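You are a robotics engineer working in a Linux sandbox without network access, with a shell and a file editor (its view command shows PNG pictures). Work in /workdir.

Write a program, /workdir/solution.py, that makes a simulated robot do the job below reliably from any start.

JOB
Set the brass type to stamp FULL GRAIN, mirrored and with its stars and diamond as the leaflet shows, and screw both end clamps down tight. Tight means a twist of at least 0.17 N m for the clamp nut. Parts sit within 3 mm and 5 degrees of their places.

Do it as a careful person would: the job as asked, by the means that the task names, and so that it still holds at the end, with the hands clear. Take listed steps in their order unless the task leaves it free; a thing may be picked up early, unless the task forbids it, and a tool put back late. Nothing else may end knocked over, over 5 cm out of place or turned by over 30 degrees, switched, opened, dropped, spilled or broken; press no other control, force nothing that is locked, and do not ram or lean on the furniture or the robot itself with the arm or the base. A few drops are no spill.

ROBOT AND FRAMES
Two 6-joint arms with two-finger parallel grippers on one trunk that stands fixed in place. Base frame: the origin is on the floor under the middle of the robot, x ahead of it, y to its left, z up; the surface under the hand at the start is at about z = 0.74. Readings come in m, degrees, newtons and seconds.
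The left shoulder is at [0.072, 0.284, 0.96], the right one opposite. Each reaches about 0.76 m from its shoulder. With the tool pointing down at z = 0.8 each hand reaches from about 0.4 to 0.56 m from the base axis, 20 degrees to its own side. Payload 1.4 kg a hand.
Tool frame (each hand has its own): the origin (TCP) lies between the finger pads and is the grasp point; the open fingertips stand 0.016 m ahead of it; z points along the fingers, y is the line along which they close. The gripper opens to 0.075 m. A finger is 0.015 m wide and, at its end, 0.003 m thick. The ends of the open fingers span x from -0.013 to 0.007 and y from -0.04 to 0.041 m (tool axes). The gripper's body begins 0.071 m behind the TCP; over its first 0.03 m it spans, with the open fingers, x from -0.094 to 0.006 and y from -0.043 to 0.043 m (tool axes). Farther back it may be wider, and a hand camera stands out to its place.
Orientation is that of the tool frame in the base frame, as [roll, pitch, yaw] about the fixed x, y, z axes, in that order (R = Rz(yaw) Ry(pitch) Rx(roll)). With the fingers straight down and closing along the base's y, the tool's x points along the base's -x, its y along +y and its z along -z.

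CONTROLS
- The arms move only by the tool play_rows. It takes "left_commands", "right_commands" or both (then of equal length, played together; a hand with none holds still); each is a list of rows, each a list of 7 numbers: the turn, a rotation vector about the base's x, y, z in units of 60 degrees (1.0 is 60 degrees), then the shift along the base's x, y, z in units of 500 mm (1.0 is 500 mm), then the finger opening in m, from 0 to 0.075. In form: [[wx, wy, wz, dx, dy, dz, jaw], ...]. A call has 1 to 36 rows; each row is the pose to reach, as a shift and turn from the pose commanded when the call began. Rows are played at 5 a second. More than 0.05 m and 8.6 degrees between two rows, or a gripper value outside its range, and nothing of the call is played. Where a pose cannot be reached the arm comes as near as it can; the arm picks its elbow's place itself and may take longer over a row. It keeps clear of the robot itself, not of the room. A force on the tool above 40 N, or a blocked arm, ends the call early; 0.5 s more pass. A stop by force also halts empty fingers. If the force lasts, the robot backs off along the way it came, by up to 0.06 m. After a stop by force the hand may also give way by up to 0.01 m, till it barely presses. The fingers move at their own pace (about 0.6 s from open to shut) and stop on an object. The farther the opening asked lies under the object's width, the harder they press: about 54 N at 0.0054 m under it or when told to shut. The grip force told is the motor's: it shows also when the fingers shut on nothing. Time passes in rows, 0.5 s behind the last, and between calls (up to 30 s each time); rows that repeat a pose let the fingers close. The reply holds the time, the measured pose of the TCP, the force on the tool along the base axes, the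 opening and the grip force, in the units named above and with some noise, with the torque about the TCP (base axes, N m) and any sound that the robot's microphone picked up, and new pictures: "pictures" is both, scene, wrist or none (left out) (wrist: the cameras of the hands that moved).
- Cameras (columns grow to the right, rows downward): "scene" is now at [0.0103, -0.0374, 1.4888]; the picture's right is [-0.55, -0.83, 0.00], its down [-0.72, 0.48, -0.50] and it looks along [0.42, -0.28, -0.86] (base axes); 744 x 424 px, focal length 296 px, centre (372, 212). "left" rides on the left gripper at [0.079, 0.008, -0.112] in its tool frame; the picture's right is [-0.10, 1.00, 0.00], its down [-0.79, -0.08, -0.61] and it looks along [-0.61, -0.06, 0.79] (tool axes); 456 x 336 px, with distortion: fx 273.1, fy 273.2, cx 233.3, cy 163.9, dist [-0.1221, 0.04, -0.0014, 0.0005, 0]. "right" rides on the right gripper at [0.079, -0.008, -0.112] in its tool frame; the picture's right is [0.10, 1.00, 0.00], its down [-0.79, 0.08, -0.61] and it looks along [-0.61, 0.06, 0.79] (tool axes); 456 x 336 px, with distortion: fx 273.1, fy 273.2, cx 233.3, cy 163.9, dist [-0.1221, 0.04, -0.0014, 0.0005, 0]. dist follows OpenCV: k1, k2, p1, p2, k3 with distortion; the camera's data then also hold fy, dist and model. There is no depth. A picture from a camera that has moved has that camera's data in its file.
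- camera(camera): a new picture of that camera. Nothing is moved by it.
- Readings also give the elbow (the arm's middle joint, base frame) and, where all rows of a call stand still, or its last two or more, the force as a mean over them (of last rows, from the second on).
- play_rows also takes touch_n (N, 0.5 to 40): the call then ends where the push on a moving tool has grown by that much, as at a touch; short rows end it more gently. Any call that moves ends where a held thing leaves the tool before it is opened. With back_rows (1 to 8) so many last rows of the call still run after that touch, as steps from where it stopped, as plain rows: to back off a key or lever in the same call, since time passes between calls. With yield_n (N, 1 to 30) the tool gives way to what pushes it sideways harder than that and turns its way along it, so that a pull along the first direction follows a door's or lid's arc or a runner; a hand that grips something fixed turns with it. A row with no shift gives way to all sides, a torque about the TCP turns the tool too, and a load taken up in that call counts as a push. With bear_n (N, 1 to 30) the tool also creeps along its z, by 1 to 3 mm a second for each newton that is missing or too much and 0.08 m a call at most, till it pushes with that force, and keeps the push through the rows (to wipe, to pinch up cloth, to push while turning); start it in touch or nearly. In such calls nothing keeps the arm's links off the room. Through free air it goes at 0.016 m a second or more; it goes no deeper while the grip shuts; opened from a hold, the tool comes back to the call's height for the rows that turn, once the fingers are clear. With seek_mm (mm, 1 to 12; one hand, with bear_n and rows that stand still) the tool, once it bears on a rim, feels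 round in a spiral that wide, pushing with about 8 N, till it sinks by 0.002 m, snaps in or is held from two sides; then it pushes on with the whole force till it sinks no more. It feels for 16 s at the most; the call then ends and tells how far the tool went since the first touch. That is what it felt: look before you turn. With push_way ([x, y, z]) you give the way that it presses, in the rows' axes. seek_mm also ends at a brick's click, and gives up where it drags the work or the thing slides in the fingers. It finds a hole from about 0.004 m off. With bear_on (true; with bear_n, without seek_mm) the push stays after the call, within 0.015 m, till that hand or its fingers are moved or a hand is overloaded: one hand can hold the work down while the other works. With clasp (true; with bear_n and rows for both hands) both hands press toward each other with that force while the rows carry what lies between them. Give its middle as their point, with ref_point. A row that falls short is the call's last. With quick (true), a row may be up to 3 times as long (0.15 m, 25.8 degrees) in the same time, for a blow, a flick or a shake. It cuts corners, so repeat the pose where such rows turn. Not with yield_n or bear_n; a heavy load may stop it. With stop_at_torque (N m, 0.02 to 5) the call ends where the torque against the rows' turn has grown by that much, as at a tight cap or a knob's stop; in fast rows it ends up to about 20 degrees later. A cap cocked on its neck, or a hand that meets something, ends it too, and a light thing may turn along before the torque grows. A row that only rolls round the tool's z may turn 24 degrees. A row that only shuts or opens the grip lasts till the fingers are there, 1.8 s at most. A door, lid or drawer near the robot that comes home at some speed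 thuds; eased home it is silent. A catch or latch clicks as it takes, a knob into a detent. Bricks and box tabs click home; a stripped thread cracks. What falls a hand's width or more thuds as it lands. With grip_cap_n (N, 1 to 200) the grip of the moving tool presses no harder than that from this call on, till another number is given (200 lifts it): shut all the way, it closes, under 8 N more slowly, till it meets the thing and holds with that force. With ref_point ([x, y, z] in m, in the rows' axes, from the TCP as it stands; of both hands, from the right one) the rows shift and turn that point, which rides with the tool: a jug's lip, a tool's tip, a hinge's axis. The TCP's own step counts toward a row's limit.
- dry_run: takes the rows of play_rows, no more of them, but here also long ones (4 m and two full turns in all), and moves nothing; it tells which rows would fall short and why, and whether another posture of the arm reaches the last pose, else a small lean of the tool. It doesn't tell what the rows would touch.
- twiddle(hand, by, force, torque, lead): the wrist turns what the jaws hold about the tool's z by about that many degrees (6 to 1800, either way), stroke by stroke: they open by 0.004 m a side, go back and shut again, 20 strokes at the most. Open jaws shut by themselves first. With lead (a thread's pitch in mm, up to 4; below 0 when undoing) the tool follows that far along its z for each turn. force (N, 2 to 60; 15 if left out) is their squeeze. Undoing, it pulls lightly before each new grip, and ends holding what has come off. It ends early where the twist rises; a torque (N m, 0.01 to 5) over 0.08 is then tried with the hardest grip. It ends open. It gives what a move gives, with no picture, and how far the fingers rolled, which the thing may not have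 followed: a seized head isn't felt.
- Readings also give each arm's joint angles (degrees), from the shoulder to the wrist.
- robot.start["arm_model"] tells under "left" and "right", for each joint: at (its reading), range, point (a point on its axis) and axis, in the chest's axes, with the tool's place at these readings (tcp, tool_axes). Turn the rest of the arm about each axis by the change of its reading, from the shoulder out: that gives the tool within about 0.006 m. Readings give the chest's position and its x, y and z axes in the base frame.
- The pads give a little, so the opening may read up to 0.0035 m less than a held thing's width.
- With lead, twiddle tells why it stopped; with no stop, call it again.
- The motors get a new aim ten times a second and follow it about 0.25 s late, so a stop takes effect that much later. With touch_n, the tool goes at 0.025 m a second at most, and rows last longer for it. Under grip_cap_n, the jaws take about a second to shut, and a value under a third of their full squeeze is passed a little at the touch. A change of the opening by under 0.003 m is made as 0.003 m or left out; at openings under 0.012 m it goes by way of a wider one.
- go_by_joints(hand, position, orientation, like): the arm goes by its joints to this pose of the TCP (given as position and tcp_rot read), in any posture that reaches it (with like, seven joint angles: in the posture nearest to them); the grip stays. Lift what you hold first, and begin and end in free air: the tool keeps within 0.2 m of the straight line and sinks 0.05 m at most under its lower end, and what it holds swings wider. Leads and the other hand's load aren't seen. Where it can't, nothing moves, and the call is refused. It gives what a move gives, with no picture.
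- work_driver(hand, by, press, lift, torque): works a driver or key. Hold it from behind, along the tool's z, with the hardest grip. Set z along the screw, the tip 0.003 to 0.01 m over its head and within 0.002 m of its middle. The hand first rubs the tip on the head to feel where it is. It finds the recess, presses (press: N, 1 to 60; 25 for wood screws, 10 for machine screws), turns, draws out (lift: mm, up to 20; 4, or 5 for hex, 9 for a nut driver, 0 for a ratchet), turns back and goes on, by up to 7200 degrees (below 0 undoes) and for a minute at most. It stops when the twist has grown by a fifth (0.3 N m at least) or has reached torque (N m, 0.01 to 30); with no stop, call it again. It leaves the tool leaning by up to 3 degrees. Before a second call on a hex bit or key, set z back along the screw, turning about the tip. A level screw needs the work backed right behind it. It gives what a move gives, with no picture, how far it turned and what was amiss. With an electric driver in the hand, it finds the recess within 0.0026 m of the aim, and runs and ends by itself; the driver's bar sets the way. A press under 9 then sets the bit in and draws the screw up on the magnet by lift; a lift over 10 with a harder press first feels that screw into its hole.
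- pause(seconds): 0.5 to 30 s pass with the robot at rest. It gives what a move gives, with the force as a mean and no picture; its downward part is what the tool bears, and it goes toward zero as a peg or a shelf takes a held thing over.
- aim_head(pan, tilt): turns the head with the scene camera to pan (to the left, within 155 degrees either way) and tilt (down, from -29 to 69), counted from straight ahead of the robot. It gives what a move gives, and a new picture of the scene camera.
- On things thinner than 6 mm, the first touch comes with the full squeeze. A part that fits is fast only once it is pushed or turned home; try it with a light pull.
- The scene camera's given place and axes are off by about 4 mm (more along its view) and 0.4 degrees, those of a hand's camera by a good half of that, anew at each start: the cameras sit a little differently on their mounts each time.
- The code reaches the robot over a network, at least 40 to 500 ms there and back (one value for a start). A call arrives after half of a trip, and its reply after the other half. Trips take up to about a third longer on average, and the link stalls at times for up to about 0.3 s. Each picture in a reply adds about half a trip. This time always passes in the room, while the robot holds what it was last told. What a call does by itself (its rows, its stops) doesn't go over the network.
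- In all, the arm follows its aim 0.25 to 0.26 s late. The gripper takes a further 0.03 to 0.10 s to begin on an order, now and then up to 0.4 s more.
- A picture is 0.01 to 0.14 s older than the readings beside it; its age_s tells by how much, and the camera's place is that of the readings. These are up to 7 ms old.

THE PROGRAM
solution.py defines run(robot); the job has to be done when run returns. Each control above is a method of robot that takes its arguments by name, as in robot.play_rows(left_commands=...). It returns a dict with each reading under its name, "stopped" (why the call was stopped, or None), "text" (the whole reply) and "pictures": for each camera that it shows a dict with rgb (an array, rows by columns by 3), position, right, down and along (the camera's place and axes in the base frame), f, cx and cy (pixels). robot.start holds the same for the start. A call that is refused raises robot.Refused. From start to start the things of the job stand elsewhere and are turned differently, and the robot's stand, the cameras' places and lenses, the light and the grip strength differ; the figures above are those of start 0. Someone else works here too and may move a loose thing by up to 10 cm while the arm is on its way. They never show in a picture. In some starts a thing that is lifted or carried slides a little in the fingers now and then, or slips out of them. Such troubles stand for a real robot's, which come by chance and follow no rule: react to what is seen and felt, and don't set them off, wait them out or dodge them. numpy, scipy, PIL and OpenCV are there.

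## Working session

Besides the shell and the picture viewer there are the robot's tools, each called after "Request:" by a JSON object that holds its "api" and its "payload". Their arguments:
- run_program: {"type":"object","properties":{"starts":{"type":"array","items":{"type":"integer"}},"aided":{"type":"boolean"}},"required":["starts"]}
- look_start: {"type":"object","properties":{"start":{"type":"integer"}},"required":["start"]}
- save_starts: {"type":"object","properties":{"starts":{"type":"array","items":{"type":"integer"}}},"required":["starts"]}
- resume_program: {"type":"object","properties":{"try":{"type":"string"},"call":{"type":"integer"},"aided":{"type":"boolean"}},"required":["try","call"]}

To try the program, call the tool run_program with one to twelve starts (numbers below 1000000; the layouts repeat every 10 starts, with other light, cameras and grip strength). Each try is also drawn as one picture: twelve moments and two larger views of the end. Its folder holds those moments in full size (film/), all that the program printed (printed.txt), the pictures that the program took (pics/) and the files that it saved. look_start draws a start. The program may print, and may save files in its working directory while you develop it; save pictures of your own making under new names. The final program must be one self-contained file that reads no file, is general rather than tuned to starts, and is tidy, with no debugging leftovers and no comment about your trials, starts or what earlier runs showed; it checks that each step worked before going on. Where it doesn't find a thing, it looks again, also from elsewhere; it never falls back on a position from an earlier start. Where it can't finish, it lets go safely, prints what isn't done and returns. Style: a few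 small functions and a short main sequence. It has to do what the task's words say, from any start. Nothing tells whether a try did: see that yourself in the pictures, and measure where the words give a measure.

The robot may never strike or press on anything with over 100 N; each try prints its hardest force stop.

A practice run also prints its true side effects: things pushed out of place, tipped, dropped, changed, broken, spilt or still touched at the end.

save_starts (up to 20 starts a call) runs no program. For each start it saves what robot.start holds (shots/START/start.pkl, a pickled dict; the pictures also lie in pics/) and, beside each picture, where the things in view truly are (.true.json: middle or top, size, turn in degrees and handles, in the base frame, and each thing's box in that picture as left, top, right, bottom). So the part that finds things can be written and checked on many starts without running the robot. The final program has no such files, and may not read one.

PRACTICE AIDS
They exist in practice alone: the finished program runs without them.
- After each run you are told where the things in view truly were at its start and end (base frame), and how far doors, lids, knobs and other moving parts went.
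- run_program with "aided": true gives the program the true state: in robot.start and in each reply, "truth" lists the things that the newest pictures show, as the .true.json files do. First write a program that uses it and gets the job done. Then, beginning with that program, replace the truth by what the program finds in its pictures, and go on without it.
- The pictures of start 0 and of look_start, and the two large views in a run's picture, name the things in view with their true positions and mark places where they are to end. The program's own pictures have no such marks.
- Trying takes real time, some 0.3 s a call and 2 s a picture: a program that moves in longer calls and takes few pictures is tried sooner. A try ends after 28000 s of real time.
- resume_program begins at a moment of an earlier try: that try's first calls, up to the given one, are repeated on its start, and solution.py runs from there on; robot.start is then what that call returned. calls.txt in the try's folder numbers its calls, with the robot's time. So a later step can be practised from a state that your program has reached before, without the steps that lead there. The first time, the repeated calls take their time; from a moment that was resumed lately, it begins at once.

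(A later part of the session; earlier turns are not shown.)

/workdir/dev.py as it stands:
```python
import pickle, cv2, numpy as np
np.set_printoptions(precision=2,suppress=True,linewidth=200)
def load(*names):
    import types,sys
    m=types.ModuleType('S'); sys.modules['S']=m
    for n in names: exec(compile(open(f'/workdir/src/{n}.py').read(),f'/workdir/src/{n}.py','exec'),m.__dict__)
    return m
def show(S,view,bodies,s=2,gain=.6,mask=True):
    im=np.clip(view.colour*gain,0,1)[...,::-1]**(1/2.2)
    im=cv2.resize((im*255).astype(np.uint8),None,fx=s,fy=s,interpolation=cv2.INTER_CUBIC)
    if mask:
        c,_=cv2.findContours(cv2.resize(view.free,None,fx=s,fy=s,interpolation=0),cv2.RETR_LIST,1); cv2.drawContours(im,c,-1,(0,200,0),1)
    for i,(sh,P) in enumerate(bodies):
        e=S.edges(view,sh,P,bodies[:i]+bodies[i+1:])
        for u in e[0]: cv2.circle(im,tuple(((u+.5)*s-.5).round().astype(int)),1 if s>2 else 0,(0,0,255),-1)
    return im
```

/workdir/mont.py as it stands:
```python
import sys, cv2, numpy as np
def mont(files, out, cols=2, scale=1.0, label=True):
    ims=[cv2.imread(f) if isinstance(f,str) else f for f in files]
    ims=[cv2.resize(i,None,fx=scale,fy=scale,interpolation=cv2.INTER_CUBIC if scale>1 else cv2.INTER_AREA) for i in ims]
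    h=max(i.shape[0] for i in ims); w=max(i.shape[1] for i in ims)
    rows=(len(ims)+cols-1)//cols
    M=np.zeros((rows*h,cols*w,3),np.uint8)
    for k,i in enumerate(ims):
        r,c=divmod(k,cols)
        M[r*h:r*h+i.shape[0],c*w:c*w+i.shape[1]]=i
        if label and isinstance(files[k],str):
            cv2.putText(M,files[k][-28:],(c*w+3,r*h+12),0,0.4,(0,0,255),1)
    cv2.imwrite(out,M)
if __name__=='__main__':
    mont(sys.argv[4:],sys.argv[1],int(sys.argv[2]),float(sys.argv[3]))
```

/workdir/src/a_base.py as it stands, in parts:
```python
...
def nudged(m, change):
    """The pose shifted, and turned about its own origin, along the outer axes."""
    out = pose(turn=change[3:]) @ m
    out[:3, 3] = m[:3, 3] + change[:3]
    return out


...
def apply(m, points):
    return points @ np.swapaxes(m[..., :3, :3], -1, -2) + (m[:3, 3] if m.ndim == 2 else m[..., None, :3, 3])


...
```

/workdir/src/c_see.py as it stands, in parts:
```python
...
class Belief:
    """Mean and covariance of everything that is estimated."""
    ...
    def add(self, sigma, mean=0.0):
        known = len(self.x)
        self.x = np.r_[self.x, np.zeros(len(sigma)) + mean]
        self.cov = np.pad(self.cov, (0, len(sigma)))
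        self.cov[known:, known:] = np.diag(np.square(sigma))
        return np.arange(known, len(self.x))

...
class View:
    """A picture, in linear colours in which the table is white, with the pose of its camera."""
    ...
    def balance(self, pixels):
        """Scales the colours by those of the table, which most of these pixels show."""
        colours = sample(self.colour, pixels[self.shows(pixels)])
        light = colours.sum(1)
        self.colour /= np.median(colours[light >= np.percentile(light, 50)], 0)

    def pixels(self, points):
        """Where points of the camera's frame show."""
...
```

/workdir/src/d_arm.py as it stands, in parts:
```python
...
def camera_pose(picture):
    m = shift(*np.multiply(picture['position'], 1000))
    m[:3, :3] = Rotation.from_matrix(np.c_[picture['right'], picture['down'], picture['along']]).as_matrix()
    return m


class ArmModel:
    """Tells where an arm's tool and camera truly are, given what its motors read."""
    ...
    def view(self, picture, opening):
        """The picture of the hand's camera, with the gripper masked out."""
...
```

View /workdir/v/a.png

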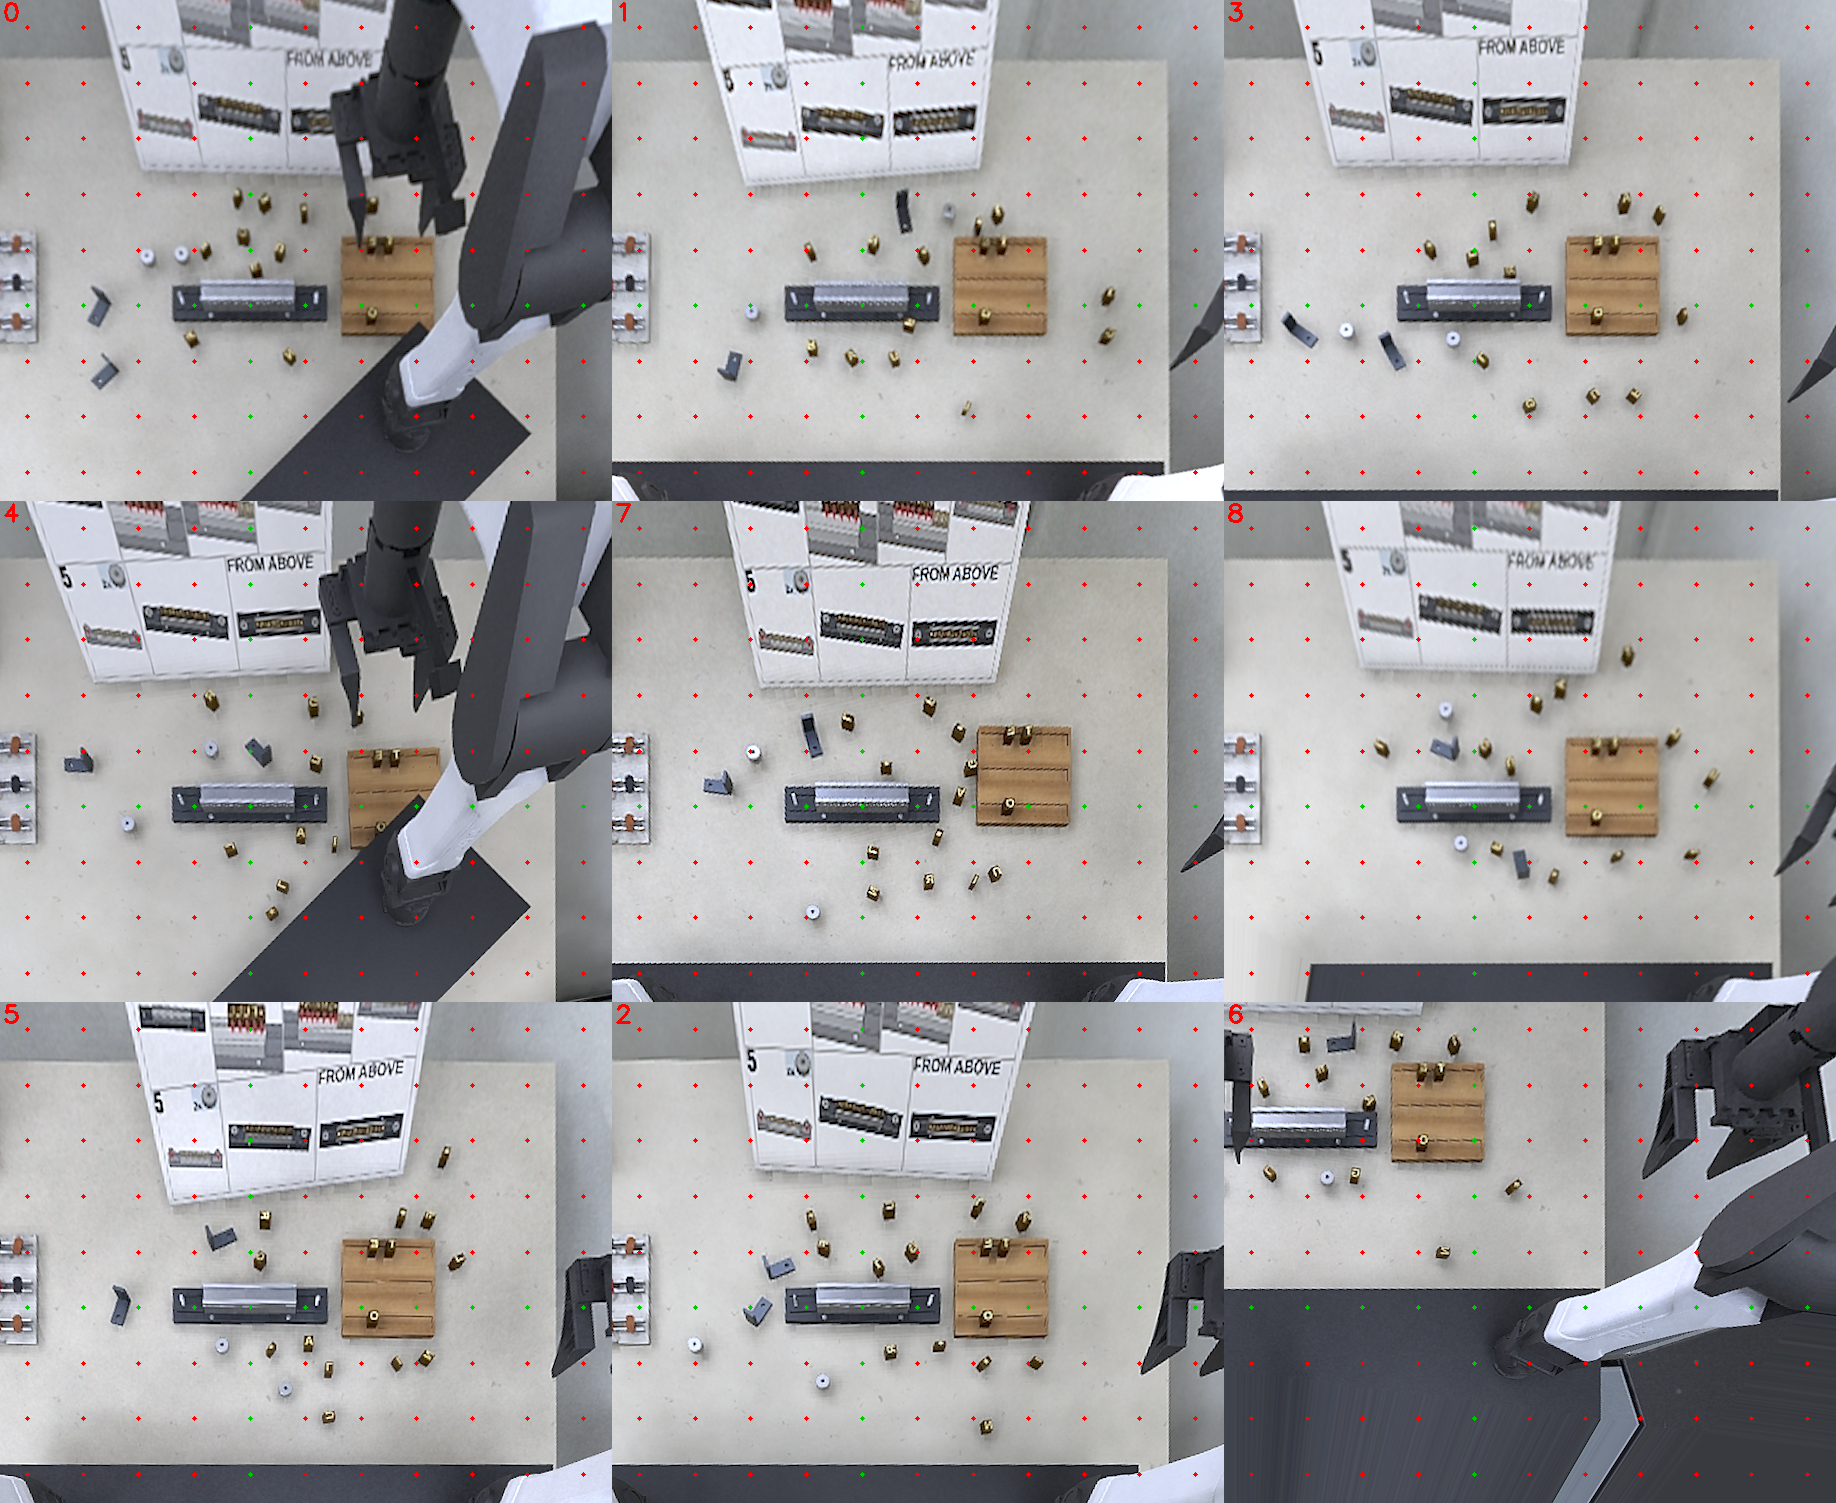

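```bash
cd /workdir && cat > t8.py <<'E'
from dev import *
from mont import mont
S=load('a_base','b_shapes','c_see','d_arm','e_find'); globals().update({k:v for k,v in vars(S).items() if k[0]!='_'})
def feats(v):
    t=cv2.GaussianBlur(v.colour,(0,0),.7)**(1/2.2); r,g,b=np.moveaxis(t,-1,0)
    gold=(2.2*g-1.2*r-b)/(t.mean(2)+.1); blue=b-r
    im=(np.clip(t*.75,0,1)[...,::-1]*255).astype(np.uint8)
    f=np.dstack([np.clip(blue*8,0,1),np.clip(gold*4,0,1),np.clip((.7-t.max(2))*4,0,1)*(blue>-.02)])
    return np.vstack([im,(f*255).astype(np.uint8)])
out=[]
for s in (0,1,3,8):
    p=pickle.load(open(f'runs/011_start{s}/log.pkl','rb'))[0]['pictures']['scene']; b=Belief(); sl=b.add([4,4,6,.4,.4,.4]); C=camera_pose(p)
    v=View(p,lambda x:nudged(C,x[sl]),sl); v.balance(v.pixels(apply(inv(C),np.array([(x,y,740.) for x in range(250,650,20) for y in range(-400,300,20)]))))
    v.colour=cv2.resize(v.colour[100:280,225:530],(456,269)); out.append(feats(v))
for s,k in ((0,2),(1,6),(3,6),(7,6)):
    r=pickle.load(open(f'runs/008_start{s}/log.pkl','rb'))[k]; h=list(r['pictures'])[0]; v=ArmModel(Belief(),h).view(r['pictures'][h],75); v.balance(np.mgrid[10:440:10,10:230:10].T.reshape(-1,2)*1.); v.colour=v.colour[:269]; out.append(feats(v))
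mont(out,'v/a.png',4,1)
E
python t8.py
```

```text
(no output)
```

View /workdir/v/a.png

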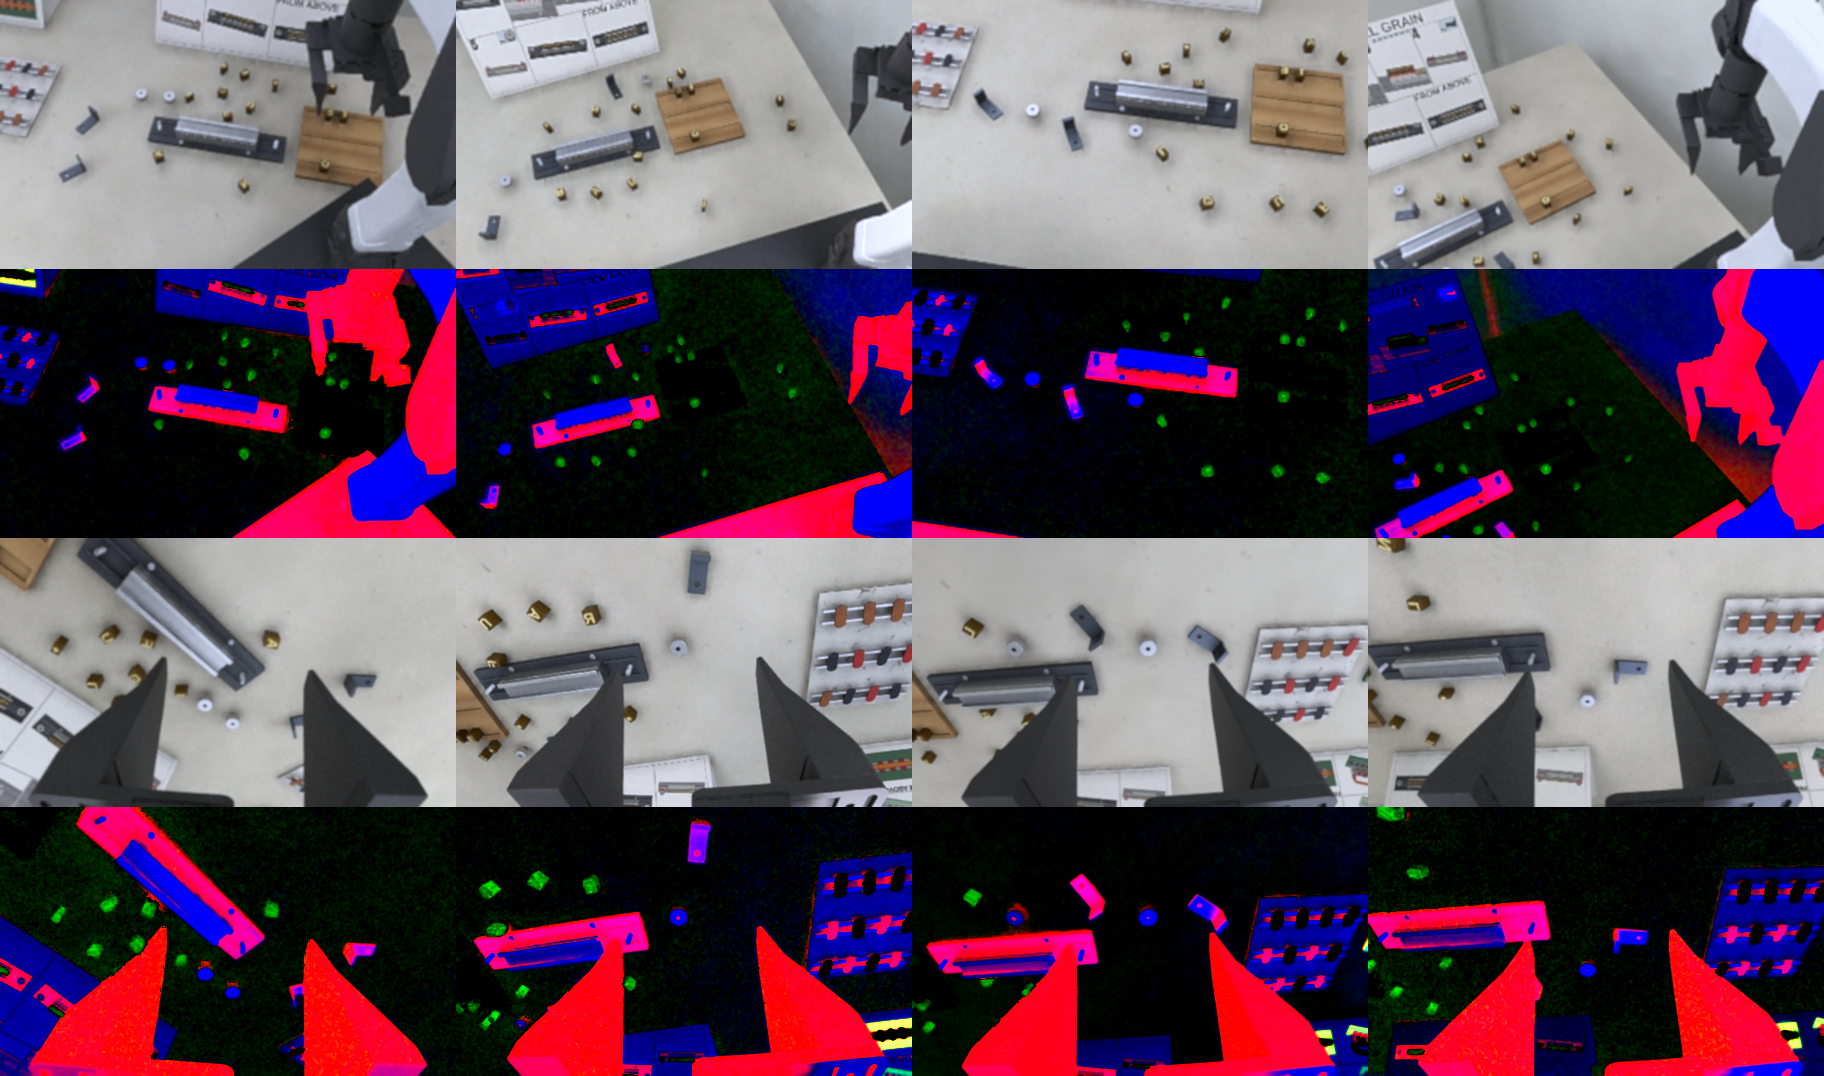

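```bash
cd /workdir; ls; ls src; wc -l src/*; cat src/a_base.py src/b_shapes.py
```

```text
body.py
cal0.py
cal1.py
cal2.py
cal3.py
dev.py
geo1.py
geo2.py
gl1.py
gl2.py
glyphs.pkl
hp.pkl
kin.py
lib0.py
mont.py
old
out.txt
pics
runs
runs_005_start12.pkl
runs_005_start5.pkl
seg0.py
shots
solution.py
src
start0
t0.py
t1.py
t2.py
t3.py
t4.py
t5.py
t6.py
t7.py
t8.py
v
vis0.py
zoom.py
a_base.py
b_shapes.py
c_see.py
d_arm.py
e_find.py
  111 src/a_base.py
  126 src/b_shapes.py
  178 src/c_see.py
   74 src/d_arm.py
   46 src/e_find.py
  535 total
"""Sets FULL GRAIN in the type holder and screws both end clamps down.

Lengths are in mm and angles in degrees; poses are 4 x 4 matrices. The arms' readings are some
degrees off, so a Kalman filter learns their errors, together with the places of the things, from
the edges that the hand cameras see. Every grasp is planned against a model of the table.
"""
import itertools

import cv2
import numpy as np
from numpy.linalg import inv, norm
from scipy.spatial import ConvexHull
from scipy.spatial.transform import Rotation

TABLE_Z = 740.0


class Trouble(Exception):
    """A step did not work out."""


# ---------------------------------------------------------------- poses

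def pose(xyz=(0, 0, 0), turn=(0, 0, 0)):
    """The pose with this position and this rotation vector."""
    m = np.eye(4)
    m[:3, :3] = cv2.Rodrigues(np.radians(np.array(turn, float)))[0]
    m[:3, 3] = xyz
    return m


def six(m):
    """Position and rotation vector of a pose."""
    return np.r_[m[:3, 3], Rotation.from_matrix(m[:3, :3]).as_rotvec(degrees=True)]


def spin(axis, angle):
    """The turn about the x, y or z axis (0, 1, 2), for one angle or for many."""
    a = np.radians(angle)
    m = np.tile(np.eye(4), np.shape(a) + (1, 1))
    i, j = (axis + 1) % 3, (axis + 2) % 3
    m[..., i, i] = m[..., j, j] = np.cos(a)
    m[..., j, i], m[..., i, j] = np.sin(a), -np.sin(a)
    return m


def shift(x=0.0, y=0.0, z=0.0):
    m = np.eye(4)
    m[:3, 3] = x, y, z
    return m


def nudged(m, change):
    """The pose shifted, and turned about its own origin, along the outer axes."""
    out = pose(turn=change[3:]) @ m
    out[:3, 3] = m[:3, 3] + change[:3]
    return out


def between(a, b):
    """The change that nudges pose a to pose b."""
    return np.r_[b[:3, 3] - a[:3, 3], six(b @ inv(a))[3:]]


def apply(m, points):
    return points @ np.swapaxes(m[..., :3, :3], -1, -2) + (m[:3, 3] if m.ndim == 2 else m[..., None, :3, 3])


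def unit(v):
    return v / (norm(v, axis=-1, keepdims=True) + 1e-12)


# ---------------------------------------------------------------- kinematics

DOWN = spin(1, 180)
AXES = 2, 1, 1, 1, 2, 0
LINKS = [shift(20), shift(z=264) @ spin(1, -90), shift(245, 0, 60), shift(74.1), shift(),
         spin(1, 90) @ shift(44, 0, 166.2)]
LOWEST, HIGHEST = np.array([[-120, -60, 32, -86, -80, -115], [120, 115, 165, 86, 80, 115.0]])


def chain(root, q):
    """The frames of the six joints and, last, that of the tool."""
    frames = [root]
    for k in range(6):
        frames.append(frames[-1] @ spin(AXES[k], q[..., k]) @ LINKS[k])
    return frames


def joints(root, tool):
    """The joint angles for one or many poses of the tool; the elbow is under 15 if out of reach."""
    tool = inv(root) @ tool
    wrist = tool[..., :3, 3] - 44 * tool[..., :3, 0] - 166.2 * tool[..., :3, 2]
    yaw = np.degrees(np.arctan2(wrist[..., 1], wrist[..., 0]))
    hand = spin(2, -yaw) @ tool
    side, pitch = np.arcsin(hand[..., 1, 2]), np.arctan2(-hand[..., 2, 2], hand[..., 0, 2])
    out = np.hypot(wrist[..., 0], wrist[..., 1]) - 20 - 74.1 * np.cos(pitch)
    up = wrist[..., 2] + 74.1 * np.sin(pitch)
    upper, fore = 264, np.hypot(245, 60)
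    bend = np.arccos(np.clip((out ** 2 + up ** 2 - upper ** 2 - fore ** 2) / (2 * upper * fore), -1, 1))
    lift = np.arctan2(out, up) - np.arctan2(fore * np.sin(bend), upper + fore * np.cos(bend))
    elbow = bend + np.arctan2(60, 245)
    rest = spin(2, -np.degrees(side)) @ spin(1, -np.degrees(pitch)) @ hand
    roll = np.arctan2(rest[..., 2, 1], rest[..., 1, 1])
    return np.stack([yaw, *np.degrees([lift, elbow, pitch - lift - elbow + np.pi / 2, side, roll])], -1)


def leeway(q):
    """How far the joints are from the ends of their useful ranges."""
    return np.minimum(q - LOWEST, HIGHEST - q).min(-1)

# ---------------------------------------------------------------- shapes

TABLE, DARK, STEEL, BRASS, GLYPH, CAP, UNKNOWN = range(7)
CONTRAST = np.zeros((7, 7, 3), np.float32)  # colour weights that rise by about 1 from one stuff to the other
for (_a, _b), _w in {(BRASS, TABLE): (0, 0, 1), (BRASS, STEEL): (0, 0, 1.6), (BRASS, DARK): (-5, 0, 5),
                     (BRASS, GLYPH): (0, 2, -1.4), (DARK, TABLE): (.4, .4, .4), (DARK, STEEL): (.6, .6, .6),
                     (DARK, CAP): (.4, .4, .4), (TABLE, CAP): (-1.5, 0, 2)}.items():
    CONTRAST[_a, _b], CONTRAST[_b, _a] = _w, np.negative(_w)


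def prism(outline, low, high):
    return np.array([(x, y, z) for z in (low, high) for x, y in outline], float)


def box(xs, ys, zs):
    return np.array(list(itertools.product(xs, ys, zs)), float)


def ring(x, y, radius, corners=16):
    a = np.arange(corners) * 2 * np.pi / corners
    return np.c_[x + radius * np.cos(a), y + radius * np.sin(a)]


class Shape:
    """Convex solids (corners, stuff), and outlines on their tops (outline, height, stuff inside, outside)."""

    def __init__(self, solids, marks=(), step=2.0):
        self.solids = [corners for corners, _ in solids]
        self.stuff = np.array([stuff for _, stuff in solids])
        self.corners = np.vstack(self.solids)
        self.middle = (self.corners.min(0) + self.corners.max(0)) / 2
        self.radius = norm(self.corners - self.middle, axis=1).max()
        hulls = [ConvexHull(corners) for corners in self.solids]
        faces = [np.unique(hull.equations.round(5), axis=0) for hull in hulls]
        self.planes = np.array([np.resize(f, (max(map(len, faces)), 4)) for f in faces])
        lines = [(*line, k, self.stuff[k], -1) for k, hull in enumerate(hulls) for line in self.creases(hull)]
        for outline, z, inner, outer in marks:
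            way = np.sign(cv2.contourArea(np.float32(outline), True))
            corners = np.c_[outline, np.full(len(outline), z)]
            for a, b in zip(corners, np.roll(corners, -1, 0)):
                out = unit(np.cross(b - a, (0, 0, way)))
                lines.append((a, b, out * 1e-6 + (0, 0, 1), out * 1e-6 - (0, 0, 1), -1, inner, outer))
        samples = [(a + (b - a) * (k + .5) / n, unit(b - a), *rest) for a, b, *rest in lines
                   for n in [max(1, int(norm(b - a) / step))] for k in range(n)]
        self.at, self.along, self.face1, self.face2, self.owner, self.inner, self.outer = map(np.array, zip(*samples))

    @staticmethod
    def creases(hull):
        for k, (facet, others) in enumerate(zip(hull.simplices, hull.neighbors)):
            for opposite, other in enumerate(others):
                one, two = hull.equations[[k, other], :3]
                if other > k and one @ two < 0.999:
                    yield *hull.points[np.delete(facet, opposite)], one, two

    def hits(self, eye, rays):
        """For each ray and solid, at how many ray lengths the ray enters it."""
        slope = (rays @ self.planes[..., :3].reshape(-1, 3).T).reshape(len(rays), *self.planes.shape[:2])
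        steps = -(self.planes[..., :3] @ eye + self.planes[..., 3]) / (slope + 1e-12)
        enter, leave = np.where(slope < 0, steps, -np.inf).max(2), np.where(slope < 0, np.inf, steps).min(2)
        return np.where((enter < leave) & (enter > 0), enter, np.inf)

    def distance(self, points):
        """About how far the points lie outside the shape."""
        return (points @ self.planes[..., :3].reshape(-1, 3).T + self.planes[..., 3].ravel()).reshape(
            len(points), *self.planes.shape[:2]).max(2).min(1)


# Width of each type, and its sign as it prints (outlines in 0.096 mm, holes after a bar).
TYPES = {
    'star': (12, '0,54 12,21 47,27 24,0 47,-27 12,-21 0,-54 -12,-21 -47,-27 -24,0 -47,27 -12,21'),
    'diamond': (9, '0,52 33,0 0,-52 -33,0'),
    'F': (13, '-52,-70 -52,70 52,70 52,47 -23,47 -23,4 50,4 50,-19 -23,-19 -23,-70'),
    'U': (14, '-61,70 -32,70 -32,-16 -24,-40 0,-49 24,-40 32,-16 32,70 61,70 61,-17 53,-47 32,-66 0,-72 '
              '-32,-66 -53,-47 -61,-17'),
    'L': (13, '-52,70 -23,70 -23,-47 52,-47 52,-70 -52,-70'),
    'G': (15, '64,34 48,60 4,72 -35,64 -60,39 -68,0 -60,-39 -35,-64 4,-72 40,-66 68,-48 68,4 6,4 6,-18 42,-18 '
              '42,-37 4,-49 -28,-36 -39,0 -28,36 4,49 27,43 38,27'),
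    'R': (16, '-64,-70 -64,70 10,70 37,65 54,49 59,27 52,3 27,-12 64,-70 31,-70 -1,-16 -35,-16 -35,-70|'
              '-35,6 7,6 24,12 29,26 24,41 6,47 -35,47'),
    'A': (16, '-68,-70 -17,70 17,70 68,-70 39,-70 26,-34 -26,-34 -39,-70|-19,-12 0,48 19,-12'),
    'I': (8, '-15,-70 -15,70 15,70 15,-70'),
    'N': (14, '-60,-70 -60,70 -26,70 34,-38 34,70 60,70 60,-70 26,-70 -34,38 -34,-70'),
    'E': (14, '-57,-70 -57,70 53,70 53,47 -28,47 -28,12 47,12 47,-10 -28,-10 -28,-47 57,-47 57,-70'),
    'T': (15, '-60,70 60,70 60,47 15,47 15,-70 -15,-70 -15,47 -60,47'),
    'O': (16, '0,72 37,64 61,39 70,0 61,-39 37,-64 0,-72 -37,-64 -61,-39 -70,0 -61,39 -37,64|'
              '0,49 30,36 40,0 30,-36 0,-49 -30,-36 -40,0 -30,36')}
TEXT = ['star', *'FULL', 'diamond', *'GRAIN', 'star']
TYPE_HEIGHT, SHOULDER = 23.0, 22.0
BASE_TOP, FLOOR, WALL_TOP, CHANNEL_END, STUD, STUD_TOP = 12.0, 32.0, 42.0, 79.0, 118.0, 32.0
FOOT, HOLE = 4.0, 14.0
PAD_FRONT, PAD_BACK, TIP = 7.0, -3.5, 16.0


def glyph(name):
    """The mirrored outlines of a sign, as seen on its type from above."""
    return [np.array([p.split(',') for p in loop.split()], float) * (-.096, .096) for loop in TYPES[name][1].split('|')]


def type_shape(name):
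    half = TYPES[name][0] / 2
    return Shape([(box((-half, half), (-10, 10), (0, SHOULDER)), BRASS)],
                 [(loop, TYPE_HEIGHT, *((BRASS, GLYPH) if k else (GLYPH, BRASS))) for k, loop in enumerate(glyph(name))])


def holder_shape():
    ends = -CHANNEL_END, CHANNEL_END
    solids = [(box((-137.7, 137.7), (-29.7, 29.7), (0, BASE_TOP)), DARK), (box(ends, (-16.4, 16.4), (BASE_TOP, FLOOR)), STEEL)]
    for s in (-1, 1):
        solids += [(box(ends, (s * 11, s * 16.4), (FLOOR, WALL_TOP)), STEEL),
                   (prism(ring(s * STUD, 0, 3, 10), BASE_TOP, STUD_TOP), STEEL)]
    return Shape(solids, [(ring(x, y, 3.5, 8), BASE_TOP + 1, STEEL, DARK) for x in (-68, 68) for y in (-24, 24)], step=3)


def finger_solids(side, opening):
    """A finger in the tool frame: its pointed end and its thick root."""
    levels = [(TIP, PAD_BACK, 0, 2.85), (-11, -28.3, .3, 7.6), (-46, -85, 4, 22)]
    rings = [box((PAD_FRONT, back), side * (opening / 2 + np.array(ys)), (z,)) for z, back, *ys in levels]
    return [np.vstack(rings[:2]), np.vstack(rings[1:])]


SHAPES = {name: type_shape(name) for name in TYPES}
SHAPES['holder'] = holder_shape()
SHAPES['clamp'] = Shape([(box((-25, 25), (-11, 11), (0, FOOT)), DARK), (box((-25, -21), (-11, 11), (FOOT, 34)), DARK)])
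SHAPES['nut'] = Shape([(prism(ring(0, 0, 12.2), 10, 22), STEEL), (prism(ring(0, 0, 6), 0, 10), STEEL)],
                      [(ring(0, 0, 3.3, 12), 22, DARK, CAP), (ring(0, 0, 11.8), 22, CAP, TABLE)])
```

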